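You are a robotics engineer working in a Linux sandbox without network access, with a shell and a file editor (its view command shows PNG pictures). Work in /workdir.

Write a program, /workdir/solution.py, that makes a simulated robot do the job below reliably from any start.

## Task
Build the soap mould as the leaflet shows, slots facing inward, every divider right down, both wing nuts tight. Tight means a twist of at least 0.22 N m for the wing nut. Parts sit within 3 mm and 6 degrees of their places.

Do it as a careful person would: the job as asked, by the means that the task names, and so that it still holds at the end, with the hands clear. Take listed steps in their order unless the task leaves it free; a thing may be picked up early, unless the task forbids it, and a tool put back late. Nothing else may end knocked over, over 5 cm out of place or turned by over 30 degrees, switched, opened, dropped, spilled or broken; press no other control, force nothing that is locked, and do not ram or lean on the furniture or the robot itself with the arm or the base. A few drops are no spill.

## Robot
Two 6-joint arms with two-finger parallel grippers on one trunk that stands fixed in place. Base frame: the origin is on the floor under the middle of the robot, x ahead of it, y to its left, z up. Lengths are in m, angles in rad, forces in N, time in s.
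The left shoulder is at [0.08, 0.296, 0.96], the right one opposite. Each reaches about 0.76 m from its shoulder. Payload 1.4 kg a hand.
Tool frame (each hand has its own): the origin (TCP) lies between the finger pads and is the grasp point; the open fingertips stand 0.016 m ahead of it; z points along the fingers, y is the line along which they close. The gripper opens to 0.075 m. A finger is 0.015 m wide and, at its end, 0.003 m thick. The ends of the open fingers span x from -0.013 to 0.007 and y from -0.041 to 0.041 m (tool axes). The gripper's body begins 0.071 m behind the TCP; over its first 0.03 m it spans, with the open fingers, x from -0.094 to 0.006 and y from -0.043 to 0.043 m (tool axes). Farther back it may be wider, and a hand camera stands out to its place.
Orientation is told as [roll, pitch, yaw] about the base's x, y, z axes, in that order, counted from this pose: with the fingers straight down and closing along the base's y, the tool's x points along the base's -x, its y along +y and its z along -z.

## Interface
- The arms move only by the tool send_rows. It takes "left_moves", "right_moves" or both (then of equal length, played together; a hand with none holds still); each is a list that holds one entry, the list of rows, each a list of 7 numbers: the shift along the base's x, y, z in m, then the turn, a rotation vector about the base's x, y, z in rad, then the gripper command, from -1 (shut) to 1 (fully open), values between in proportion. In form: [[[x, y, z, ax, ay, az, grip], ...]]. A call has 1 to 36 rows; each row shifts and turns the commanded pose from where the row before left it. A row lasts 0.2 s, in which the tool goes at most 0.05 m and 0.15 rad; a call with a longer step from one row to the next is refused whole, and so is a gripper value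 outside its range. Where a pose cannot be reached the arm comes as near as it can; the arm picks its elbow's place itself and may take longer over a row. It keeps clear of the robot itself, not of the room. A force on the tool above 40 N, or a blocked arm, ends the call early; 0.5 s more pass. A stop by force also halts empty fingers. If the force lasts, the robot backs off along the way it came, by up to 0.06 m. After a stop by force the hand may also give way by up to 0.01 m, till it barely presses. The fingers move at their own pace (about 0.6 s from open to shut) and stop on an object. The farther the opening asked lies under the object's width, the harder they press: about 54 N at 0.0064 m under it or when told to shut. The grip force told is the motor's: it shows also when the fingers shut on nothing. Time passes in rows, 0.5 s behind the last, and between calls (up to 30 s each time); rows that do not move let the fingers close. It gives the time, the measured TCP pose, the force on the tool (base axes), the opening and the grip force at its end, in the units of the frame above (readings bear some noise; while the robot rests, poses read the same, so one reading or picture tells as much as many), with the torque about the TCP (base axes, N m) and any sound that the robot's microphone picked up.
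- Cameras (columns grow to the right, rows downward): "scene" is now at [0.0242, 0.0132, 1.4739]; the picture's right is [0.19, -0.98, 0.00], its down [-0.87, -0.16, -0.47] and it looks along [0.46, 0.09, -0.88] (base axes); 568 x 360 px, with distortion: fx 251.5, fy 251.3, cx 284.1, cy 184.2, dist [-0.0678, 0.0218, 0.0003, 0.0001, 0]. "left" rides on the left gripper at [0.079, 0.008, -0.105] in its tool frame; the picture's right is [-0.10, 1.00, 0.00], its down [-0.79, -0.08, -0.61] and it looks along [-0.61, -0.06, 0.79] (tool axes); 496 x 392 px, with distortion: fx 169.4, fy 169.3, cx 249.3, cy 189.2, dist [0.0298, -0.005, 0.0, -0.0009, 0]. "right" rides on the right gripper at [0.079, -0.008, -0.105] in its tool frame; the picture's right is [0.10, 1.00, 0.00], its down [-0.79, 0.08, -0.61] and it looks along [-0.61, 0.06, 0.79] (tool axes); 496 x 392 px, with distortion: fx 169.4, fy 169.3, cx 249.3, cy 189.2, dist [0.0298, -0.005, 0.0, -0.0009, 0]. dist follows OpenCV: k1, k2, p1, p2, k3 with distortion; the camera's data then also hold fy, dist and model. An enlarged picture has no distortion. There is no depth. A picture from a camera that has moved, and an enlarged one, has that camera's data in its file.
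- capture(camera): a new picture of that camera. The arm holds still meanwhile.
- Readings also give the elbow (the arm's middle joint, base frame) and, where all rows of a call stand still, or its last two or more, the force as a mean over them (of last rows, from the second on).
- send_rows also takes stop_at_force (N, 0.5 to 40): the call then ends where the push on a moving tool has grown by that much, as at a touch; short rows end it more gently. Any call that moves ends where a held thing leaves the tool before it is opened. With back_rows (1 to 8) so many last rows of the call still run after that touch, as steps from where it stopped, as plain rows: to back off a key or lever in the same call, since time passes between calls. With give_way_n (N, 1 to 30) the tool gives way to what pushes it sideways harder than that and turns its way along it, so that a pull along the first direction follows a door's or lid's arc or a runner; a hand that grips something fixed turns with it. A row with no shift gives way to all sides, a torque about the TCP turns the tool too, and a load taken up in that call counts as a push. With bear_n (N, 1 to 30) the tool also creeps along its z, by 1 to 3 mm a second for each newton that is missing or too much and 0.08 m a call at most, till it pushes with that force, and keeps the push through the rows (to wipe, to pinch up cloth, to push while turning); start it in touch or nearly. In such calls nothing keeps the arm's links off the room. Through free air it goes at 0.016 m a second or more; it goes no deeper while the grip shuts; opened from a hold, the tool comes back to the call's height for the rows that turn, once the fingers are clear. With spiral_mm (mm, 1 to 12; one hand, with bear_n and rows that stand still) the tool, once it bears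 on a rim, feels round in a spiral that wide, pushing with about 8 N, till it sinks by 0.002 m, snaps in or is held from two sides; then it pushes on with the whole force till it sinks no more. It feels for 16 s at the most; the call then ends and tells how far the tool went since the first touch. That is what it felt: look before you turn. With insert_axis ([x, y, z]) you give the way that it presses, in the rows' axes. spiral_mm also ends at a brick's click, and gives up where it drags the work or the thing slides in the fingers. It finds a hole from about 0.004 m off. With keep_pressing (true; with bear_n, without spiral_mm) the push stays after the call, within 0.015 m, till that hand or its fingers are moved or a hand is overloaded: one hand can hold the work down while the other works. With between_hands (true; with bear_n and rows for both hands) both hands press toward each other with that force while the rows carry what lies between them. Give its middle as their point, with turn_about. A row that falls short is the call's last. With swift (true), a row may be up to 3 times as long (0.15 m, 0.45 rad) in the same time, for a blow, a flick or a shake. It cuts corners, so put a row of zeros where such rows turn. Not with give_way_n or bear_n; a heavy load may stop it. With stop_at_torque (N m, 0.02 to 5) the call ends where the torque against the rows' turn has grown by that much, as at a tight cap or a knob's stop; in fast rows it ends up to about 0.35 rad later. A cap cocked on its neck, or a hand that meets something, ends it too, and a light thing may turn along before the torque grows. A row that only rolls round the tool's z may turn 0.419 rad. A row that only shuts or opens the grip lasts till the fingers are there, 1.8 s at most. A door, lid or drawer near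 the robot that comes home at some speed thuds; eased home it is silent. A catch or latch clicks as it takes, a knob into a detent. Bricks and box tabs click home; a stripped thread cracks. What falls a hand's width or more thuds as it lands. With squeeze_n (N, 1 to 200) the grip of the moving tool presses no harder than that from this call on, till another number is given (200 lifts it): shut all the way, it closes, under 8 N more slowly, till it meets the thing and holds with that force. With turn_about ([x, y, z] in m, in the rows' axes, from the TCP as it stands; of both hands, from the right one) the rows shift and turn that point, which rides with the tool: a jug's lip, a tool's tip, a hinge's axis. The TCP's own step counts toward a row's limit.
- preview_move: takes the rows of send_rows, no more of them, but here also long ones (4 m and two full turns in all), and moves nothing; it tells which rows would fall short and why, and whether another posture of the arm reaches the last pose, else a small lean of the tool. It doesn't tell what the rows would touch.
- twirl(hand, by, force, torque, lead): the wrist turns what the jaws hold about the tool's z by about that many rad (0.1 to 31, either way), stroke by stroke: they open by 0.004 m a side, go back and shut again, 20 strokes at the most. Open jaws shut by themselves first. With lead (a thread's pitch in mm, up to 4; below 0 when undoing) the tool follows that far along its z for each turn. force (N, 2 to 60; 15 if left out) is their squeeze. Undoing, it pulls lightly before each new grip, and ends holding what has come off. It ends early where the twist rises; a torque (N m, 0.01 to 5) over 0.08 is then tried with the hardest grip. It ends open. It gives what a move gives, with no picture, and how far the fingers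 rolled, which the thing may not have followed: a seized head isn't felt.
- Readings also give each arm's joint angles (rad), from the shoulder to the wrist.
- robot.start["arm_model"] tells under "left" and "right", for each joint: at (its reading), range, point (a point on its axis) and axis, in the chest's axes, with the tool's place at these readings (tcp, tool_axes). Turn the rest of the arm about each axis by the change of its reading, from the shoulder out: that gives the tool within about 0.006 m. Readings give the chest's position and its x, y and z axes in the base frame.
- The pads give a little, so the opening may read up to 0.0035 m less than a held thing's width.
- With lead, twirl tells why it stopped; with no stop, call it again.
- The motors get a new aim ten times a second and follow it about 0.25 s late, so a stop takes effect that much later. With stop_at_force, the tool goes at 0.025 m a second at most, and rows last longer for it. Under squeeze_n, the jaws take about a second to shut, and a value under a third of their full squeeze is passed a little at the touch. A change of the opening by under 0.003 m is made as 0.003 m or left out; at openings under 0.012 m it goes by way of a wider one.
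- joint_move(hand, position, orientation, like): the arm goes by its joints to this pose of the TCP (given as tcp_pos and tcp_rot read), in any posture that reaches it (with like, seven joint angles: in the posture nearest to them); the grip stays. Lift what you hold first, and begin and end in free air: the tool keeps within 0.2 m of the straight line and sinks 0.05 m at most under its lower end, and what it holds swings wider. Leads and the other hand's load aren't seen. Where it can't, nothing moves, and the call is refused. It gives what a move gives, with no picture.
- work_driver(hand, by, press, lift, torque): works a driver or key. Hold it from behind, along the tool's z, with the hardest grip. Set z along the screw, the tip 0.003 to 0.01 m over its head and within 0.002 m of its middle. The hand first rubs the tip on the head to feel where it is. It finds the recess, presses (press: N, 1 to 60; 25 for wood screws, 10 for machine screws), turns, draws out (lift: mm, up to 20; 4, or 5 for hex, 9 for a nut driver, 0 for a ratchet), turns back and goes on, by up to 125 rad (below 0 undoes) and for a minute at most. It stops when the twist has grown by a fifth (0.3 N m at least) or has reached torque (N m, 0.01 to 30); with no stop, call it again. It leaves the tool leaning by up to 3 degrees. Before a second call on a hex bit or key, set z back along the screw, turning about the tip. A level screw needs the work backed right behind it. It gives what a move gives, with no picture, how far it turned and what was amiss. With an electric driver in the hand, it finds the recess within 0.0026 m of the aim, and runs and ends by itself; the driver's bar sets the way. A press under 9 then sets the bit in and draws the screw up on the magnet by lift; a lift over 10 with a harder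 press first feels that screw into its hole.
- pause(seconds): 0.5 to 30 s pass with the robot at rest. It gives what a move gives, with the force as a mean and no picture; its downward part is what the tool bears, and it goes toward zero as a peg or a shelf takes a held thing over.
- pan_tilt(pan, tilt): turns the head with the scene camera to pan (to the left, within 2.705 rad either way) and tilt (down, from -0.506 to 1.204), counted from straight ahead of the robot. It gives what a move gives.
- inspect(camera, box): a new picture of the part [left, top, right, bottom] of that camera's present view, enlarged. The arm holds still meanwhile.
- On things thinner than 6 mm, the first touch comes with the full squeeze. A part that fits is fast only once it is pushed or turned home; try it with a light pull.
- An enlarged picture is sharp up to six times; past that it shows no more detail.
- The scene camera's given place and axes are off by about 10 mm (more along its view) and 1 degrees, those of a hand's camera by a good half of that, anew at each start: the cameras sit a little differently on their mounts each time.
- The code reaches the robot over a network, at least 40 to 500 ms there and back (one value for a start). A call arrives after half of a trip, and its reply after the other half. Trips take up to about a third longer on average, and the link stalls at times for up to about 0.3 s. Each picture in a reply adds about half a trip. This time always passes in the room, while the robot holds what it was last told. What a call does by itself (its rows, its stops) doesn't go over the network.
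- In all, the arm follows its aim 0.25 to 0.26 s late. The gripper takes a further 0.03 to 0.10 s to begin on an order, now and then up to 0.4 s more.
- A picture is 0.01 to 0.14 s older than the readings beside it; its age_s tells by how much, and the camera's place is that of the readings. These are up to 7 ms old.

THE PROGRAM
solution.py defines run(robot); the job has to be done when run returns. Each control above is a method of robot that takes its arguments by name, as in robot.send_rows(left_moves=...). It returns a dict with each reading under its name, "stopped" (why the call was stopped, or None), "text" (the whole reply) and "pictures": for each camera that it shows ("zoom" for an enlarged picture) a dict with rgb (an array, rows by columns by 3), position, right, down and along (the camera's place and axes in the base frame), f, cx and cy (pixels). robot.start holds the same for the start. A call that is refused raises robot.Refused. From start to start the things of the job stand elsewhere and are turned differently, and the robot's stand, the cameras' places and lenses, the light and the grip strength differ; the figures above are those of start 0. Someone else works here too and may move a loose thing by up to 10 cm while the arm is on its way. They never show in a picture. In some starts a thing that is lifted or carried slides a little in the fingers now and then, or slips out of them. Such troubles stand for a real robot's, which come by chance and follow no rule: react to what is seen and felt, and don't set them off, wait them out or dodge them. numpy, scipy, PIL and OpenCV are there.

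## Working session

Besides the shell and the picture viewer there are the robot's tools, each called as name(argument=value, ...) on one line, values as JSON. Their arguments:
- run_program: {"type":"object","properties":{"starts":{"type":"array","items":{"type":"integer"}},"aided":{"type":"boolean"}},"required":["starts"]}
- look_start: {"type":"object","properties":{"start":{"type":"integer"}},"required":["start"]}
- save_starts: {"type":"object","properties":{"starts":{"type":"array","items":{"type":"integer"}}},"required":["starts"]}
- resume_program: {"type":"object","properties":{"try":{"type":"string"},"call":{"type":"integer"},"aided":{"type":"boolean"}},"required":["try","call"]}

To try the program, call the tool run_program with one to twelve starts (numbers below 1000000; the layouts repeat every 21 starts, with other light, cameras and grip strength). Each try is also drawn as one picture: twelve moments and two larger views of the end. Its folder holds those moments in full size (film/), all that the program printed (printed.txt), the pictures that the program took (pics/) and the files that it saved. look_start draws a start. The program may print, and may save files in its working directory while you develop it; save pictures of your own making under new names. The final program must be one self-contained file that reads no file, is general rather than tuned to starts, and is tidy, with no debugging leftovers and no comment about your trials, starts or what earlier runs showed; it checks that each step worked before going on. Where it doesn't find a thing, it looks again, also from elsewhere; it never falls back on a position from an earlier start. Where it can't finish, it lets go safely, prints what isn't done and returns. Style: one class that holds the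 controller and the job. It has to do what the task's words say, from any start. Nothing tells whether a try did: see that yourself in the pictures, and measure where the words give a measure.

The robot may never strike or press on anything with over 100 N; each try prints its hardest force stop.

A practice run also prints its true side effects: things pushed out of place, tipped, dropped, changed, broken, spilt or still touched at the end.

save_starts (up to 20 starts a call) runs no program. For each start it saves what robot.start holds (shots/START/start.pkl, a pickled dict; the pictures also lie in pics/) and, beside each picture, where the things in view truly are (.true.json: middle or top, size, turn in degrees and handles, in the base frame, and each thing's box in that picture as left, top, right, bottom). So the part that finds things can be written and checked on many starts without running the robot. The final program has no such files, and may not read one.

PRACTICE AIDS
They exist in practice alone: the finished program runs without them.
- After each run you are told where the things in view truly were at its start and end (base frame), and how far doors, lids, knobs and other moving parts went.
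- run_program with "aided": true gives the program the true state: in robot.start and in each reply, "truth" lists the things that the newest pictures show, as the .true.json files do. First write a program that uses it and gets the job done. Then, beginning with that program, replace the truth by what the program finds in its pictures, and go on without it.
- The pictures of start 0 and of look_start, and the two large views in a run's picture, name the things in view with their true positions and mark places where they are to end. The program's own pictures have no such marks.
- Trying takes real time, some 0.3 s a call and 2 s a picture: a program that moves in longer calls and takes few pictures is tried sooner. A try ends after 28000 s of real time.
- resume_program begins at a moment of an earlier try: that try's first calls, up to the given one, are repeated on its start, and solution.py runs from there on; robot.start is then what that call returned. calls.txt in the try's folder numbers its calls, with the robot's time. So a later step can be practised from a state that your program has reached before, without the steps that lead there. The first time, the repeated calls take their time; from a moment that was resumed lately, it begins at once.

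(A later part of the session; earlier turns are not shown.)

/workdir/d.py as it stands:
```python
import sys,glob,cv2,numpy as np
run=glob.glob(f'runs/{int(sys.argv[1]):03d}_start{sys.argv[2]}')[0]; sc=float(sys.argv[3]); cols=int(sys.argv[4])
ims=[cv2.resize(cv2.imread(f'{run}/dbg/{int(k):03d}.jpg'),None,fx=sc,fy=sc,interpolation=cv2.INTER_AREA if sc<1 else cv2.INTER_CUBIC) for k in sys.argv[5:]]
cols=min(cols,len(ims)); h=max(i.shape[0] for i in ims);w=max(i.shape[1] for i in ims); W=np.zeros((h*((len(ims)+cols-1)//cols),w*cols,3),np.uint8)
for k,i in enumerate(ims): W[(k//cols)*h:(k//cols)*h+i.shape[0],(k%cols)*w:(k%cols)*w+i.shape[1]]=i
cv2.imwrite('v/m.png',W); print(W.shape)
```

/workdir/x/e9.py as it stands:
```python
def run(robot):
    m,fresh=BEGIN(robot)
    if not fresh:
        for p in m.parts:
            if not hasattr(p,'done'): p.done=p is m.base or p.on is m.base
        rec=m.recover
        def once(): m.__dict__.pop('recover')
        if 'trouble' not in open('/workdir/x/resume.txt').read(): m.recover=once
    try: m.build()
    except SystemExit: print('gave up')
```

resume_program(try="023_start0", call=613, aided=true)

```text
start 0: the program ran to its end; ended at 1789 s after 363 calls; force stops 0; side effects: none; picture: runs/029_start0/film.png
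truly, at the start (base frame, m): mould base middle [0.509, 0.13, 0.784], turned -90.0 degrees; long mould side middle [0.327, 0.382, 0.764], turned 92.0 degrees; short mould end middle [0.462, 0.316, 0.76], turned -31.0 degrees; clamp bar middle [0.351, 0.126, 0.748], turned 139.0 degrees; long mould side middle [0.65, 0.533, 0.764], turned 178.0 degrees; short mould end middle [0.625, 0.277, 0.76], turned -76.0 degrees; clamp bar middle [0.539, 0.411, 0.748], turned 6.0 degrees; long divider middle [0.584, -0.161, 0.764], turned -58.0 degrees; cross divider middle [0.498, -0.215, 0.773], turned -58.0 degrees; cross divider middle [0.526, -0.197, 0.773], turned -58.0 degrees; cross divider middle [0.555, -0.179, 0.773], turned -58.0 degrees; wing nut middle [0.384, 0.007, 0.747], turned 160.0 degrees; wing nut middle [0.429, -0.157, 0.747], turned -32.0 degrees; divider block middle [0.541, -0.188, 0.747], turned -58.0 degrees
truly, at the end (base frame, m): mould base middle [0.362, 0.034, 0.784], turned -88.0 degrees; long mould side middle [0.31, 0.032, 0.778], turned -88.0 degrees; short mould end middle [0.365, -0.058, 0.782], turned 2.0 degrees; clamp bar middle [0.36, 0.144, 0.804], turned 91.0 degrees; long mould side middle [0.416, 0.035, 0.778], turned 92.0 degrees; short mould end middle [0.36, 0.125, 0.782], turned -178.0 degrees; clamp bar middle [0.365, -0.075, 0.804], turned -89.0 degrees; long divider middle [0.363, 0.033, 0.78], turned 91.0 degrees; cross divider middle [0.364, -0.01, 0.789], turned 2.0 degrees; cross divider middle [0.363, 0.033, 0.789], turned 2.0 degrees; cross divider middle [0.362, 0.078, 0.789], turned 1.0 degrees; wing nut middle [0.365, -0.076, 0.822], turned 64.0 degrees; wing nut middle [0.359, 0.144, 0.828], turned 62.0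 degrees; divider block middle [0.536, -0.191, 0.747], turned -57.0 degrees
] held [ 0.5 -0.   0.1  0.  -0.  -0. ]
  from [-0.5  0.1 16.9  0.   0.3  0.1]
#41 look l NUT z4.2 0.00/21 0.71/9 0.00/0 0.00/0 0.00/0 0.00/0 0.75/22 0.90/128 0.00/0 0.00/0 0.86/86 0.00/0 0.60/102 shift [0.3 0.4 0.1] fix [-0.3 -0.1  0.1]
  nut 10.26 91 width 0.0137
#42 look l NUT z4.1 0.00/20 0.86/11 0.00/0 0.00/0 0.00/0 0.00/0 0.75/23 0.87/131 0.00/0 0.00/0 0.94/93 0.00/0 0.56/115 shift [ 0.3 -0.4 -0.1] fix [-0.1 -0.1  0.1]
  nut 9.04 91 width 0.0137
#43 look l NUT z4.2 0.00/19 0.86/10 0.00/0 0.00/0 0.00/0 0.00/0 0.75/22 0.88/126 0.00/0 0.00/0 0.94/93 0.00/0 0.55/110 shift [-1.   0.  -0.1] fix [ 0.4 -0.  -0. ]
Setback: the wing nut is not on its stud.
  in build > work > fasten > take_nut call 871 t 1649.9
== saved trouble call 871 t 1649.9
located base [0.35] [364.08  29.98 740.  ] -89
located divider block [0.55] [ 530. -202.  740.] 122
== saved stock call 903 t 1689.9
#44 look r BASE z1.9 0.99/218 0.94/104 0.95/130 0.82/75 0.89/92 0.96/106 0.98/153 0.73/179 0.72/117 1.00/83 0.97/61 0.65/112 0.44/106 shift [-4.  -1.7  0.5] fix [ 0.8  0.5 -0.3]
#45 look r NUT z4.1 1.00/58 1.00/34 0.60/66 0.00/0 0.00/0 0.00/21 1.00/32 0.50/128 0.00/0 0.00/0 1.00/37 0.00/0 0.39/74 shift [-0.7  0.8  0.2] fix [-0.8 -0.1 -0. ]
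Setback: the wing nut is not on its stud.
  in build > work > fasten > take_nut call 908 t 1698.2
== saved trouble call 908 t 1698.2
located base [0.36] [364.19  29.9  740.  ] -90
located divider block [0.56] [ 530. -202.  740.] -58
== saved stock call 940 t 1739.3
#46 look r BASE z1.9 0.99/233 0.96/102 0.94/130 0.91/76 0.89/88 0.96/109 0.97/153 0.92/181 0.71/111 1.00/79 0.97/61 0.70/109 0.72/149 shift [-4.9 -2.4  1.4] fix [ 1.6  0.3 -0.2]
#47 look r NUT z4.2 1.00/84 1.00/36 0.63/47 0.00/0 0.00/0 0.00/16 1.00/23 0.00/126 0.00/0 0.00/0 0.96/39 0.00/0 0.58/109 shift [-0.   2.1  0.2] fix [-1.9 -0.5  0. ]
  nut 2.56 33 width 0.0137
  twist 32 0.287 friction 0.08 lag 2.8
#48 look r BASE z1.7 0.89/242 0.00/0 0.37/38 0.67/29 1.00/2 0.94/94 0.88/139 1.00/216 0.42/29 0.00/0 1.00/36 0.00/0 0.78/70 0.27/48 shift [ 1.5 -2.  -0.8] fix [ 1.3  0.2 -0. ] held [ 0.   0.6  0.  -0.2  0.  -0.1]
  twist 24 0.227 friction 0.08 lag 2.6
  twist 16 0.19 friction 0.08 lag 2.3
  twist 8 0.503 friction 0.08 lag 3.9
#49 look r BASE z1.6 0.78/243 0.94/55 0.89/90 0.00/64 0.94/66 0.92/57 0.98/184 0.97/185 0.72/147 0.97/82 0.95/30 0.79/91 0.80/68 0.18/45 shift [0.3 0.1 0.1] fix [-0.1  0.  -0.1] held [-0.3 -0.7 -0.   0.   0.  -0. ]
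== saved wing nut call 970 t 1781.1
The mould is built.
```

```bash
cd /workdir && grep -v "^#\|  nut" runs/029_start0/printed.txt | head -42 | cut -c1-150; grep "look . NUT" runs/029_start0/printed.txt | sed 's/ shift.*//' | awk '{printf "%s:%s ", $1, $NF}'; python3 d.py 029 0 1 3 10 16 41 43 45 47
```

```text
== saved stock call 613 t 1027.1
plan wing nut [5.2  7.91] right slop (0, 0) tip [ 1.   0.  18.5] tilt [0, 0] to [361.45 -81.68 812.  ] 36
  approach miss [ 0.1 -0.9 -0.7  0.1 -0.   0.3] [ 0.  -0.1 -0.3]
  width 0.0139 0.015
  from [ 0.  -0.2 20.  -0.3 -0.1 -0.1]
  from [-1.   0.3 16.   0.1  0.2  0.1]
  twist 73 0.077 friction 0.09 lag 1.9
  twist 65 0.1 friction 0.09 lag 2.2
  twist 57 0.163 friction 0.09 lag 2.3
  twist 49 0.173 friction 0.09 lag 2.6
  twist 41 0.187 friction 0.09 lag 2.2
  twist 33 0.167 friction 0.09 lag 2.1
  twist 25 0.303 friction 0.09 lag 3.2
  twist 17 0.41 friction 0.09 lag 3.3
== saved wing nut call 783 t 1458.8
  scores [ 63.06  62.45 -17.46 -20.2  -24.8  -25.69 -26.38 -26.38]
  scores [ 74.53  72.61 -39.03 -42.49]
plan wing nut [1.82] right slop (0, 0) tip [ 0.   11.76 19.63] tilt [30, -38] to [ 390.   -210.    742.84] 180
  approach miss [ 0.6  0.2  2.7 -0.  -0.1  0. ] [ 0.3 -0.9  1.6]
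  width 0.0369 0.037
  put [-2.5 -0.9  2.5 -1.2  0.5 -0.3] [-2.5  0.8  4.9]
plan wing nut [  inf 10.69] right slop (0, 0) tip [ 0.    6.64 25.22] tilt [35, 35] to [330. 240. 740.] 120
  approach miss [ 1.6 -0.3  2.5 -0.   0.1 -0.1] [ 0.  -0.1  0.5]
  width 0.037 0.037
  put [ 3.1 -5.1  4.7 -1.5 -0.4 -0.2] [3.  9.4 1.6]
plan wing nut [7.14 7.81] left slop (0, 0) tip [-1.   0.  18.5] tilt [0, 0] to [357.75 137.47 812.  ] 151
  approach miss [-0.1 -0.2 -0.2  0.1 -0.1  0.1] [-0.9  0.9 -0.3]
  width 0.0137 0.015
  from [-0.5  0.1 16.9  0.   0.3  0.1]
Setback: the wing nut is not on its stud.
  in build > work > fasten > take_nut call 871 t 1649.9
== saved trouble call 871 t 1649.9
located base [0.35] [364.08  29.98 740.  ] -89
located divider block [0.55] [ 530. -202.  740.] 122
== saved stock call 903 t 1689.9
Setback: the wing nut is not on its stud.
  in build > work > fasten > take_nut call 908 t 1698.2
== saved trouble call 908 t 1698.2
located base [0.36] [364.19  29.9  740.  ] -90
located divider block [0.56] [ 530. -202.  740.] -58
== saved stock call 940 t 1739.3
  twist 32 0.287 friction 0.08 lag 2.8
#1:0.56/133 #2:0.63/138 #9:0.64/113 #10:0.65/116 #11:0.72/122 #12:0.71/118 #13:0.66/119 #14:0.66/115 #15:0.62/106 #16:0.60/105 #17:0.62/104 #18:0.65/110 #19:0.59/100 #20:0.60/103 #25:0.86/161 #26:0.82/166 #29:0.73/94 #30:0.72/153 #31:0.80/157 #34:0.75/157 #35:0.62/143 #36:0.64/147 #41:0.60/102 #42:0.56/115 #43:0.55/110 #45:0.39/74 #47:0.58/109 (776, 1488, 3)
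```

View /workdir/v/m.png

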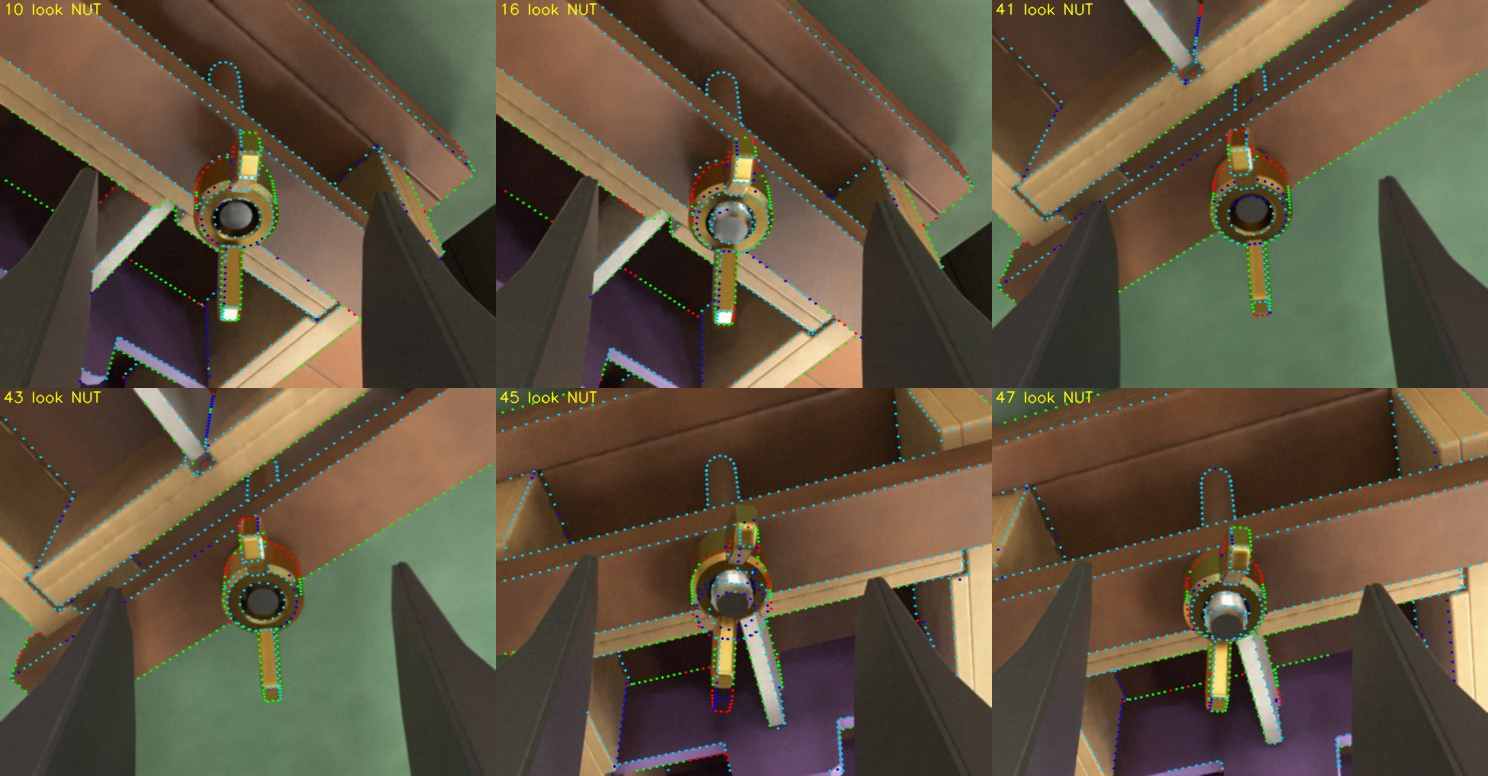

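```bash
cd /workdir && wc -l src/*.py x/dbg.py x/e9.py
```

```text
  179 src/a_geom.py
   67 src/b_arm.py
  185 src/c_vision.py
  104 src/d_parts.py
  178 src/d_plan.py
  270 src/e_core.py
  129 src/f_find.py
   79 src/g_plan.py
  290 src/h_hand.py
  114 src/i_nut.py
   52 src/j_job.py
    4 src/z_run.py
   51 x/dbg.py
   10 x/e9.py
 1712 total
```

```bash
cd /workdir && cat src/a_geom.py src/b_arm.py
```

```text
"""Builds the guest soap mould with two arms, guided by the hand cameras."""
from functools import lru_cache
from itertools import product
from types import SimpleNamespace as Record

import cv2
import numpy as np
from numpy.linalg import inv, norm
from scipy.optimize import least_squares
from scipy.spatial import ConvexHull
from scipy.spatial.transform import Rotation

MM = 1e-3
DEG = np.pi / 180
TABLE = 0.74
UP = np.array([0.0, 0.0, 1.0])
FINGERS_DOWN = np.diag([-1.0, 1.0, -1.0])
GREEN, GREY, WHITE, LIGHT, DARK, GOLD, PURPLE, PALE = (1 << bit for bit in range(8))
ALSO_LOOKS = {GOLD: LIGHT | WHITE, WHITE: PALE, LIGHT: PALE}


# ------------------------------------------------------------------ poses

def turn(vector):
    """Rotation matrix of a rotation vector, or of each of many."""
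    vector = np.asarray(vector, float)
    return cv2.Rodrigues(vector)[0] if vector.ndim == 1 else Rotation.from_rotvec(vector).as_matrix()


def turn_of(matrix):
    """Rotation vector of a rotation matrix or a pose."""
    return Rotation.from_matrix(matrix[..., :3, :3]).as_rotvec()


def unit(v):
    return v / np.maximum(norm(v, axis=-1, keepdims=True), 1e-12)


def pose(place=(0, 0, 0), axes=np.eye(3)):
    result = np.zeros(max(np.shape(place)[:-1], axes.shape[:-2]) + (4, 4))
    result[..., :3, :3], result[..., :3, 3], result[..., 3, 3] = axes, place, 1
    return result


def level(x, y, z, yaw=0.0):
    """Upright pose."""
    return pose((x, y, z), turn(UP * yaw))


def yaw_of(frame):
    return np.arctan2(frame[1, 0], frame[0, 0])


def wrap(angle, period=2 * np.pi):
    return (angle + period / 2) % period - period / 2


def apply(frame, points):
    return np.asarray(points) @ frame[:3, :3].T + frame[:3, 3]


def moved(frame, shift=(0, 0, 0), spin=(0, 0, 0)):
    """The pose shifted, and turned about its own origin, in the outer axes."""
    return pose(frame[:3, 3] + shift, turn(spin) @ frame[:3, :3])


def raised(frames, height):
    return pose(UP * height) @ frames


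def about(point, spin, shift=(0, 0, 0)):
    """The motion that turns about a point and then shifts."""
    return pose(np.add(point, shift), turn(spin)) @ pose(np.negative(point))


def gap(start, end):
    """Shift and turn that lead from one pose to another, in the outer axes."""
    spin = turn_of(end[..., :3, :3] @ start[..., :3, :3].swapaxes(-1, -2))
    return np.concatenate([end[..., :3, 3] - start[..., :3, 3], spin], -1)


# ------------------------------------------------------------------ shapes

def box(x0, x1, y0, y1, z0, z1):
    return np.array([[x, y, z] for x in (x0, x1) for y in (y0, y1) for z in (z0, z1)], float)


def upright_plate(outline, half):
    return np.array([[x, y, z] for x, z in outline for y in (-half, half)], float)


def rod(x, radius, z0, z1, sides=16):
    angles = np.arange(sides) * 2 * np.pi / sides
    radius *= (1 + 1 / np.cos(np.pi / sides)) / 2
    return np.array([[x + radius * np.cos(a), radius * np.sin(a), z] for a in angles for z in (z0, z1)])


def hull_planes(corners):
    planes = ConvexHull(corners).equations
    return planes[np.sort(np.unique(planes.round(6) + 0.0, axis=0, return_index=True)[1])]


def depth_in(planes, points):
    """How deep each point lies in a union of convex solids; negative outside."""
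    heights = points @ planes[..., :3].reshape(-1, 3).T + planes[..., 3].ravel()
    return -heights.reshape(len(points), *planes.shape[:2]).max(2).min(1)


def make_shape(name, colour, solids, rings=(), metal=(), step=3.0):
    """A union of convex solids (corners in mm) with points sampled along its edges.

    rings are rims of holes as (z, radius, side); metal names the solids of no set colour.
    """
    faces = [hull_planes(corners) for corners in solids]
    most = max(map(len, faces))
    planes = np.array([np.vstack([f] + [f[:1]] * (most - len(f))) for f in faces])
    rows = []
    for index, (corners, face) in enumerate(zip(solids, faces)):
        touches = np.abs(corners @ face[:, :3].T + face[:, 3]) < 1e-3
        for a, b in zip(*np.tril_indices(len(face), -1)):
            ends = np.flatnonzero(touches[:, a] & touches[:, b])
            if len(ends) > 1:
                first, run = corners[ends[0]], corners[ends[-1]] - corners[ends[0]]
                count = max(1, round(norm(run) / step))
                rows += [np.r_[first + t * run, unit(run), face[a, :3], face[b, :3], index, ends[0], ends[-1], t]
                         for t in (np.arange(count) + 0.5) / count]
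    rows = np.array(rows)
    at, along, one, two, source = np.split(rows, [3, 6, 9, 12], 1)
    corner = (one * two).sum(1)
    filled = [depth_in(planes, at + 0.05 * way) > 0 for way in (one + two, one - two, two - one)]
    filled[1:] = [np.where(np.abs(corner) > 0.05, filled[0], f) for f in filled[1:]]
    convex = ~(filled[0] | filled[1] | filled[2])
    keep = convex | (filled[0] & (filled[1] != filled[2]))
    out = unit(np.where(convex[:, None], one + two, np.where(filled[1][:, None], two - one, one - two)))
    table = np.c_[at * MM, along, one, two, out, convex, corner > 0.8, np.isin(source[:, 0], metal)][keep]
    for z, radius, side in rings:
        for a in np.arange(16) * np.pi / 8:
            spoke = np.array([np.cos(a), np.sin(a), 0])
            row = np.r_[(radius * spoke + z * UP) * MM, np.cross(UP, spoke), np.tile(side * UP, 3), 0, 0, 0]
            table = np.vstack([table, row])
    planes[..., 3] *= MM
    corners = np.vstack(solids) * MM
    return Record(name=name, colour=colour, planes=planes, solids=[s * MM for s in solids], source=source[keep],
                  corners=corners, low=corners.min(0), high=corners.max(0), middle=(corners.min(0) + corners.max(0)) / 2,
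                  at=table[:, 0:3], along=table[:, 3:6], one=table[:, 6:9], two=table[:, 9:12], out=table[:, 12:15],
                  convex=table[:, 15] > 0, round=table[:, 16] > 0, metal=table[:, 17] > 0)


def crossed(shape, points, eye):
    """Which of the lines from the points to the eye pass through the shape (all in its frame)."""
    result = np.zeros(len(points), bool)
    run = eye - points
    run[np.abs(run) < 1e-12] = 1e-12
    a, b = (shape.low - points) / run, (shape.high - points) / run
    near = np.flatnonzero(np.minimum(a, b).max(1).clip(0) < np.maximum(a, b).min(1).clip(None, 1))
    if len(near):
        normals = shape.planes[..., :3].reshape(-1, 3).T
        size = (len(near), *shape.planes.shape[:2])
        height = (points[near] @ normals).reshape(size) + shape.planes[..., 3]
        slope = (run[near] @ normals).reshape(size)
        slope[np.abs(slope) < 1e-12] = 1e-12
        cut = -height / slope
        enter, leave = np.where(slope < 0, cut, 0).max(2), np.where(slope > 0, cut, 1).min(2)
        result[near] = (enter.clip(0) < leave.clip(None, 1)).any(1)
    return result


def clearance(one, one_pose, two, two_pose, beyond=0.03):
    """About how far two shapes are apart, up to a bound; negative where they overlap."""
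    result = beyond
    apart = norm(apply(one_pose, one.middle) - apply(two_pose, two.middle))
    if apart > beyond + norm(one.high - one.middle) + norm(two.high - two.middle):
        return result
    for solid, frame, other, place in ((one, one_pose, two, two_pose), (two, two_pose, one, one_pose)):
        points = apply(inv(frame) @ place, other.at)
        points = points[((points > solid.low - result) & (points < solid.high + result)).all(1)]
        if len(points):
            result = min(result, -depth_in(solid.planes, points).max())
    return result


# ------------------------------------------------------------------ arms

JOINT_AXES = np.eye(3)[[2, 1, 1, 1, 2, 0]]
STRAIGHT = np.array([0, 0, np.pi / 2, 0, np.pi / 2, 0])
REAL_JOINTS = [0, 1, 3, 4, 5, 6]


def make_chain(model, chest):
    """An arm's links in the posture with a level forearm, from which all joint angles are counted here."""
    now, ranges, points, axes = (np.array(model[key], float)[REAL_JOINTS] for key in ("at", "range", "point", "axis"))
    points, axes, carry = points + chest, unit(axes), np.eye(4)
    for k in range(6):
        points[k], axes[k] = apply(carry, points[k]), carry[:3, :3] @ axes[k]
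        carry = pose(points[k], turn(axes[k] * (STRAIGHT[k] - now[k]))) @ pose(-points[k]) @ carry
    sign = np.sign((axes * JOINT_AXES).sum(1))
    points[:, 1], points[4:, 0], points[4:, 2] = points[0, 1], points[4, 0], points[3, 2]
    tcp = apply(carry, np.array(model["tcp"]) + chest)
    tool = pose((tcp[0], points[0, 1], tcp[2]), (carry[:3, :3] @ np.array(model["tool_axes"]).T).round())
    limits = np.sort((ranges - STRAIGHT[:, None]) * sign[:, None], 1)
    return Record(points=points, tool=tool, limits=limits)


def forward(chain, angles):
    """The tool's pose for one or many postures."""
    result = chain.tool
    for k in range(5, -1, -1):
        spin = turn(np.multiply.outer(angles[..., k], JOINT_AXES[k]))
        result = pose(chain.points[k] - spin @ chain.points[k], spin) @ result
    return result


def inverse(chain, tools):
    """Joint angles for one or many tool poses, and how far they stay from the arm's limits (rad)."""
    root, shoulder, elbow, wrist, centre = chain.points[:5]
    axes = tools[..., :3, :3] @ chain.tool[:3, :3].T
    reach = tools[..., :3, 3] - axes @ (chain.tool[:3, 3] - centre)
    x, y = reach[..., 0] - root[0], reach[..., 1] - root[1]
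    swing = np.arctan2(y, x)
    cos, sin = np.cos(swing)[..., None], np.sin(swing)[..., None]
    ahead, aside = cos * axes[..., 0, :] + sin * axes[..., 1, :], cos * axes[..., 1, :] - sin * axes[..., 0, :]
    pitch = np.arctan2(-axes[..., 2, 0], ahead[..., 0])
    pitch = np.where(pitch < -np.pi / 2, pitch + 2 * np.pi, pitch)
    bend, roll = np.arcsin(aside[..., 0].clip(-1, 1)), np.arctan2(-aside[..., 2], aside[..., 1])
    upper, lower = (complex(*link[[0, 2]]) for link in (elbow - shoulder, wrist - elbow))
    span = (np.hypot(x, y) + root[0] - shoulder[0] + 1j * (reach[..., 2] - shoulder[2])
            - (centre[0] - wrist[0]) * np.exp(-1j * pitch))
    fold = (np.abs(span) ** 2 - abs(upper) ** 2 - abs(lower) ** 2) / (2 * abs(upper) * abs(lower))
    third = np.arccos(fold.clip(-1, 1)) + np.angle(lower / upper)
    second = np.angle((upper + lower * np.exp(-1j * third)) / span)
    angles = np.stack([swing, second, third, pitch - second - third, bend, roll], -1)
    room = np.minimum(angles - chain.limits[:, 0], chain.limits[:, 1] - angles).min(-1)
    return angles, np.minimum(room, 3 * (0.99 - np.abs(fold)))


def spaced(chain, postures, shift, spin):
    """Postures along a path through the given ones, at most a shift and a spin apart, closer at its ends."""
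    fine = np.vstack([postures[:1]] + [np.linspace(a, b, 2 + int(np.abs(b - a).max() / 0.03))[1:]
                                       for a, b in zip(postures, postures[1:])])
    tools = forward(chain, fine)
    steps = gap(tools[:-1], tools[1:])
    clock = np.r_[0, np.maximum(norm(steps[:, :3], axis=1) / shift, norm(steps[:, 3:], axis=1) / spin).cumsum()]
    pace = np.ones(int(np.ceil(clock[-1])) + 1)
    pace[[0, -1]] = 0.5
    ticks = pace.cumsum() * clock[-1] / pace.sum()
    return np.array([np.interp(ticks, clock, column) for column in fine.T]).T
```

```bash
cd /workdir && cat src/c_vision.py
```

```text
# ------------------------------------------------------------------ pictures

def classify(image):
    """Flags for each pixel the colours it may have. The green table top sets the white balance."""
    image = cv2.GaussianBlur(image, (0, 0), 0.6) + 2
    r, g, b = np.moveaxis(image, 2, 0)
    table = (r < 0.89 * g) & (b < 0.88 * g) & (g > 40)
    if table.mean() > 0.03:
        r, b = r * 0.78 / np.median(r[table] / g[table]), b * 0.795 / np.median(b[table] / g[table])
    top = np.maximum(np.maximum(r, g), b)
    rich = 1 - np.minimum(np.minimum(r, g), b) / top
    bright = top / (np.median(g[table]) if table.mean() > 0.03 else np.median(top))
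    hue = np.arctan2(g - b, r - g) / DEG
    green = (hue > 112) & (rich > 0.14)
    grey = (rich < 0.27) & (bright < 0.7) & ~(green & (hue > 122))
    flags = {GREEN: green,
             GREY: cv2.morphologyEx(grey.astype(np.uint8), cv2.MORPH_OPEN, np.ones((5, 5))),
             WHITE: (rich < 0.17) & (bright > 0.7) & ~green | (image.min(2) > 215),
             PALE: (rich < 0.33) & (bright > 0.7) & ~green,
             LIGHT: (hue > 47) & (hue < 90) & (rich > 0.2) & (rich < 0.64) & (bright > 0.5),
             DARK: (hue > 10) & (hue < 49) & (rich > 0.17),
             GOLD: (hue > 47) & (hue < 105) & (rich > 0.57),
             PURPLE: (hue > -100) & (hue < -5) & (rich > 0.12)}
    return sum(mask.astype(np.uint8) * np.uint8(colour) for colour, mask in flags.items())


def make_view(picture):
    """An undistorted and labelled picture with its pinhole data."""
    rgb, f, centre = picture["rgb"], picture["f"], np.array([picture["cx"], picture["cy"]], float)
    if "dist" in picture:
        lens = np.array([[f, 0, centre[0]], [0, picture["fy"], centre[1]], [0, 0, 1]])
        ideal = np.array([[f, 0, centre[0]], [0, f, centre[1]], [0, 0, 1]])
        maps = cv2.initUndistortRectifyMap(lens, np.array(picture["dist"], float), None, ideal,
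                                           rgb.shape[1::-1], cv2.CV_32FC1)
        rgb = cv2.remap(rgb, *maps, cv2.INTER_LINEAR, borderMode=cv2.BORDER_REPLICATE)
    image = cv2.GaussianBlur(rgb.astype(np.float32), (0, 0), 0.7)
    axes = Rotation.from_matrix(np.array([picture[k] for k in ("right", "down", "along")]).T).as_matrix()
    return Record(image=image, labels=classify(image), f=f, centre=centre, size=np.array(rgb.shape[1::-1]),
                  stated=pose(picture["position"], axes))


def project(view, points):
    return view.f * points[..., :2] / points[..., 2:].clip(1e-4) + view.centre


def read_pixels(image, pixels):
    """Interpolated values of a picture at any array of pixel places."""
    flat = pixels.astype(np.float32).reshape(len(pixels), -1, 2)
    mode = cv2.INTER_NEAREST if image.dtype == np.uint8 else cv2.INTER_LINEAR
    values = cv2.remap(image, flat[..., 0], flat[..., 1], mode, borderMode=cv2.BORDER_REPLICATE)
    return values.reshape(pixels.shape[:-1] + image.shape[2:])


def edges_in_sight(shape, frame, scene):
    """The edge points of a shape that the camera sees, and which of them border on another colour.

    frame is the shape's pose and scene a list of (shape, pose), all in the camera's frame.
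    """
    eye = inv(frame)[:3, 3]
    sight = unit(eye - shape.at)
    one, two = (shape.one * sight).sum(1), (shape.two * sight).sum(1)
    rim = (one * two < 0) & shape.convex
    seen = np.where(shape.round, rim, (np.maximum(one, two) > 0.02) | ~shape.convex)
    index = np.flatnonzero(seen & (np.abs((shape.along * sight).sum(1)) < 0.97))
    points = apply(frame, shape.at[index] + 0.15 * MM * shape.out[index])
    across = unit(np.cross(shape.along[index], sight[index]))
    across *= np.where((across * shape.out[index]).sum(1) < 0, -1, 1)[:, None]
    beyond = 3 * apply(frame, shape.at[index] + 1.0 * MM * across)
    hidden, outline = np.zeros(len(index), bool), rim[index] & ~shape.metal[index]
    for other, place in scene:
        back = inv(place)
        hidden |= crossed(other, apply(back, points), back[:3, 3])
        if other.colour == shape.colour:
            outline[outline] = ~crossed(other, apply(back, beyond[outline]), back[:3, 3])
    return index[~hidden], across[~hidden], outline[~hidden]


def search_edges(view, shape, frame, sight, reach):
    """Looks across each edge point, up to reach pixels each way, for steps of the right colours."""
    index, across, outline = sight
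    points = apply(frame, shape.at[index])
    pixels = project(view, points)
    ok = (points[:, 2] > 0.02) & (pixels > 4).all(1) & (pixels < view.size - 5).all(1) & (outline | (reach <= 4))
    if not ok.any():
        return None
    index, across, outline, points, pixels = index[ok], across[ok], outline[ok], points[ok], pixels[ok]
    along = unit(project(view, points + 0.1 * MM * shape.along[index] @ frame[:3, :3].T) - pixels)
    normal = along[:, ::-1] * (-1, 1)
    outward = project(view, points + 0.1 * MM * across @ frame[:3, :3].T) - pixels
    normal *= np.sign((normal * outward).sum(1))[:, None]
    steps = np.arange(-reach - 3, reach + 4)
    line = pixels[:, None] + steps[:, None] * normal[:, None]
    profile = sum(read_pixels(view.image, line + k * along[:, None]) for k in (-1.5, 0, 1.5)) / 3
    shade = profile.mean(2, keepdims=True)
    profile += (profile - shade) * 200 / (shade + 20)
    labels = read_pixels(view.labels, line)
    slope = norm(profile[:, 2:] - profile[:, :-2], axis=2)
    before, here, after = slope[:, 1:-3], slope[:, 2:-2], slope[:, 3:-1]
    own = labels & (shape.colour | ALSO_LOOKS.get(shape.colour, 0)) > 0
    grey = (labels & GREY > 0) & ~own
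    inner, outer = own[:, :-6] | own[:, 1:-5], labels[:, 6:] & shape.colour > 0
    covered = grey[:, :-6] | grey[:, 6:]
    right = np.where(outline[:, None], inner & ~outer, inner | outer) & ~covered | shape.metal[index, None]
    weight = np.where((here > before) & (here >= after) & (here > 6) & right, (here / 30).clip(0, 1), 0)
    fine = (0.5 * (before - after) / (before - 2 * here + after).clip(None, -1e-6)).clip(-0.5, 0.5)
    return Record(view=view, index=index, normal=normal, weight=weight, counts=outline & ~covered[:, reach],
                  found=steps[3:-3] + fine + (pixels * normal).sum(1)[:, None])


def narrowing(pixels):
    """Search reaches that close in from an error of so many pixels."""
    return [round(reach) for reach in min(pixels, 50) * 0.62 ** np.arange(6) if reach > 4.5] + [4, 3, 2, 2]


def fit(views, camera, doubt, bodies, covers=(), reaches=(12, 8, 6, 4, 3, 2, 2)):
    """Moves the camera and the bodies until their edges lie on those of the pictures.

    doubt is the covariance of the camera's pose. A body has a shape, a pose, and a slack for each shift and
    turn in its own axes; a held one is posed in the camera's frame, as are the covers, which only hide things.
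    Each body is given its match (the share of its outline found), its support (the points found) and a score.
    """
    start, rest = camera, [body.pose for body in bodies]
    prior = np.diag(np.concatenate([np.zeros(6)] + [1 / np.square(body.slack) for body in bodies]))
    prior[:6, :6] = inv(doubt)

    def frame_of(body):
        return body.pose if body.held else inv(camera) @ body.pose

    for reach in reaches:
        scene = [(body.shape, frame_of(body)) for body in bodies]
        searches = []
        for k, (shape, frame) in enumerate(scene):
            sight = edges_in_sight(shape, frame, scene + list(covers))
            searches += [(k, s) for view in views if (s := search_edges(view, shape, frame, sight, reach))]
        for _ in range(3):
            drift = np.concatenate([gap(start, camera)] +
                                   [gap(np.eye(4), inv(r) @ body.pose) for r, body in zip(rest, bodies)])
            matrix, pull = prior.copy(), -prior @ drift
            tally = np.zeros((len(bodies), 4))
            for k, s in searches:
                body, frame, rows = bodies[k], frame_of(bodies[k]), np.arange(len(s.index))
                local = body.shape.at[s.index]
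                points = apply(frame, local)
                scale = s.view.f / points[:, 2].clip(0.01)
                noise = np.hypot(max(0.7, reach / 2.5), 0.15 * MM * scale)
                misses = s.found - (project(s.view, points) * s.normal).sum(1)[:, None]
                weights = s.weight * np.exp(-0.5 * (misses / noise[:, None]) ** 2)
                best = weights.argmax(1)
                s.miss, s.trust = misses[rows, best], weights[rows, best]
                good = (s.weight[rows, best] > 0) & (np.abs(s.miss) < 1.5 * noise)
                tally[k] += (good & s.counts).sum(), s.counts.sum(), good.sum(), (s.trust - 0.3).sum()
                push = np.c_[s.normal, -(s.normal * points[:, :2]).sum(1) * scale / s.view.f] * scale[:, None]
                outer, inner = push @ camera[:3, :3].T, push @ frame[:3, :3]
                s.slopes = np.c_[-outer, -np.cross(points @ camera[:3, :3].T, outer), inner, np.cross(local, inner)]
                s.slopes[:, :6] *= not body.held
                slots = np.r_[0:6, 6 + 6 * k:12 + 6 * k]
                weighted = s.slopes.T * (s.trust / (2 * noise) ** 2)
                matrix[np.ix_(slots, slots)] += weighted @ s.slopes
                pull[slots] += weighted @ s.miss
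            step = np.linalg.solve(matrix, pull).reshape(-1, 6)
            camera = moved(camera, step[0, :3], step[0, 3:])
            for body, change in zip(bodies, step[1:]):
                body.pose = body.pose @ pose(change[:3], turn(change[3:]))
    for body, (found, wanted, support, score) in zip(bodies, tally):
        body.match, body.outline, body.support, body.score = found / max(wanted, 1), wanted, support, score
    return Record(camera=camera, doubt=inv(matrix), searches=searches)


def made_out(bodies):
    """Whether some fitted bodies, taken together, are really in the pictures."""
    return (sum((body.match - 0.55) * body.outline for body in bodies) > 0
            and sum(body.support for body in bodies) >= 25)


def silhouette(view, shape, frame, shrink=1):
    """Mask of the pixels that a shape covers, in the picture reduced by a factor."""
    mask = np.zeros(-(-view.size[::-1] // shrink), np.uint8)
    for corners in shape.solids:
        points = apply(frame, corners)
        if points[:, 2].min() > 0.01:
            pixels = (project(view, points) / shrink).clip(-5000, 5000)
            cv2.fillConvexPoly(mask, cv2.convexHull((8 * pixels).round().astype(np.int32)), 1, shift=3)
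    return mask
```

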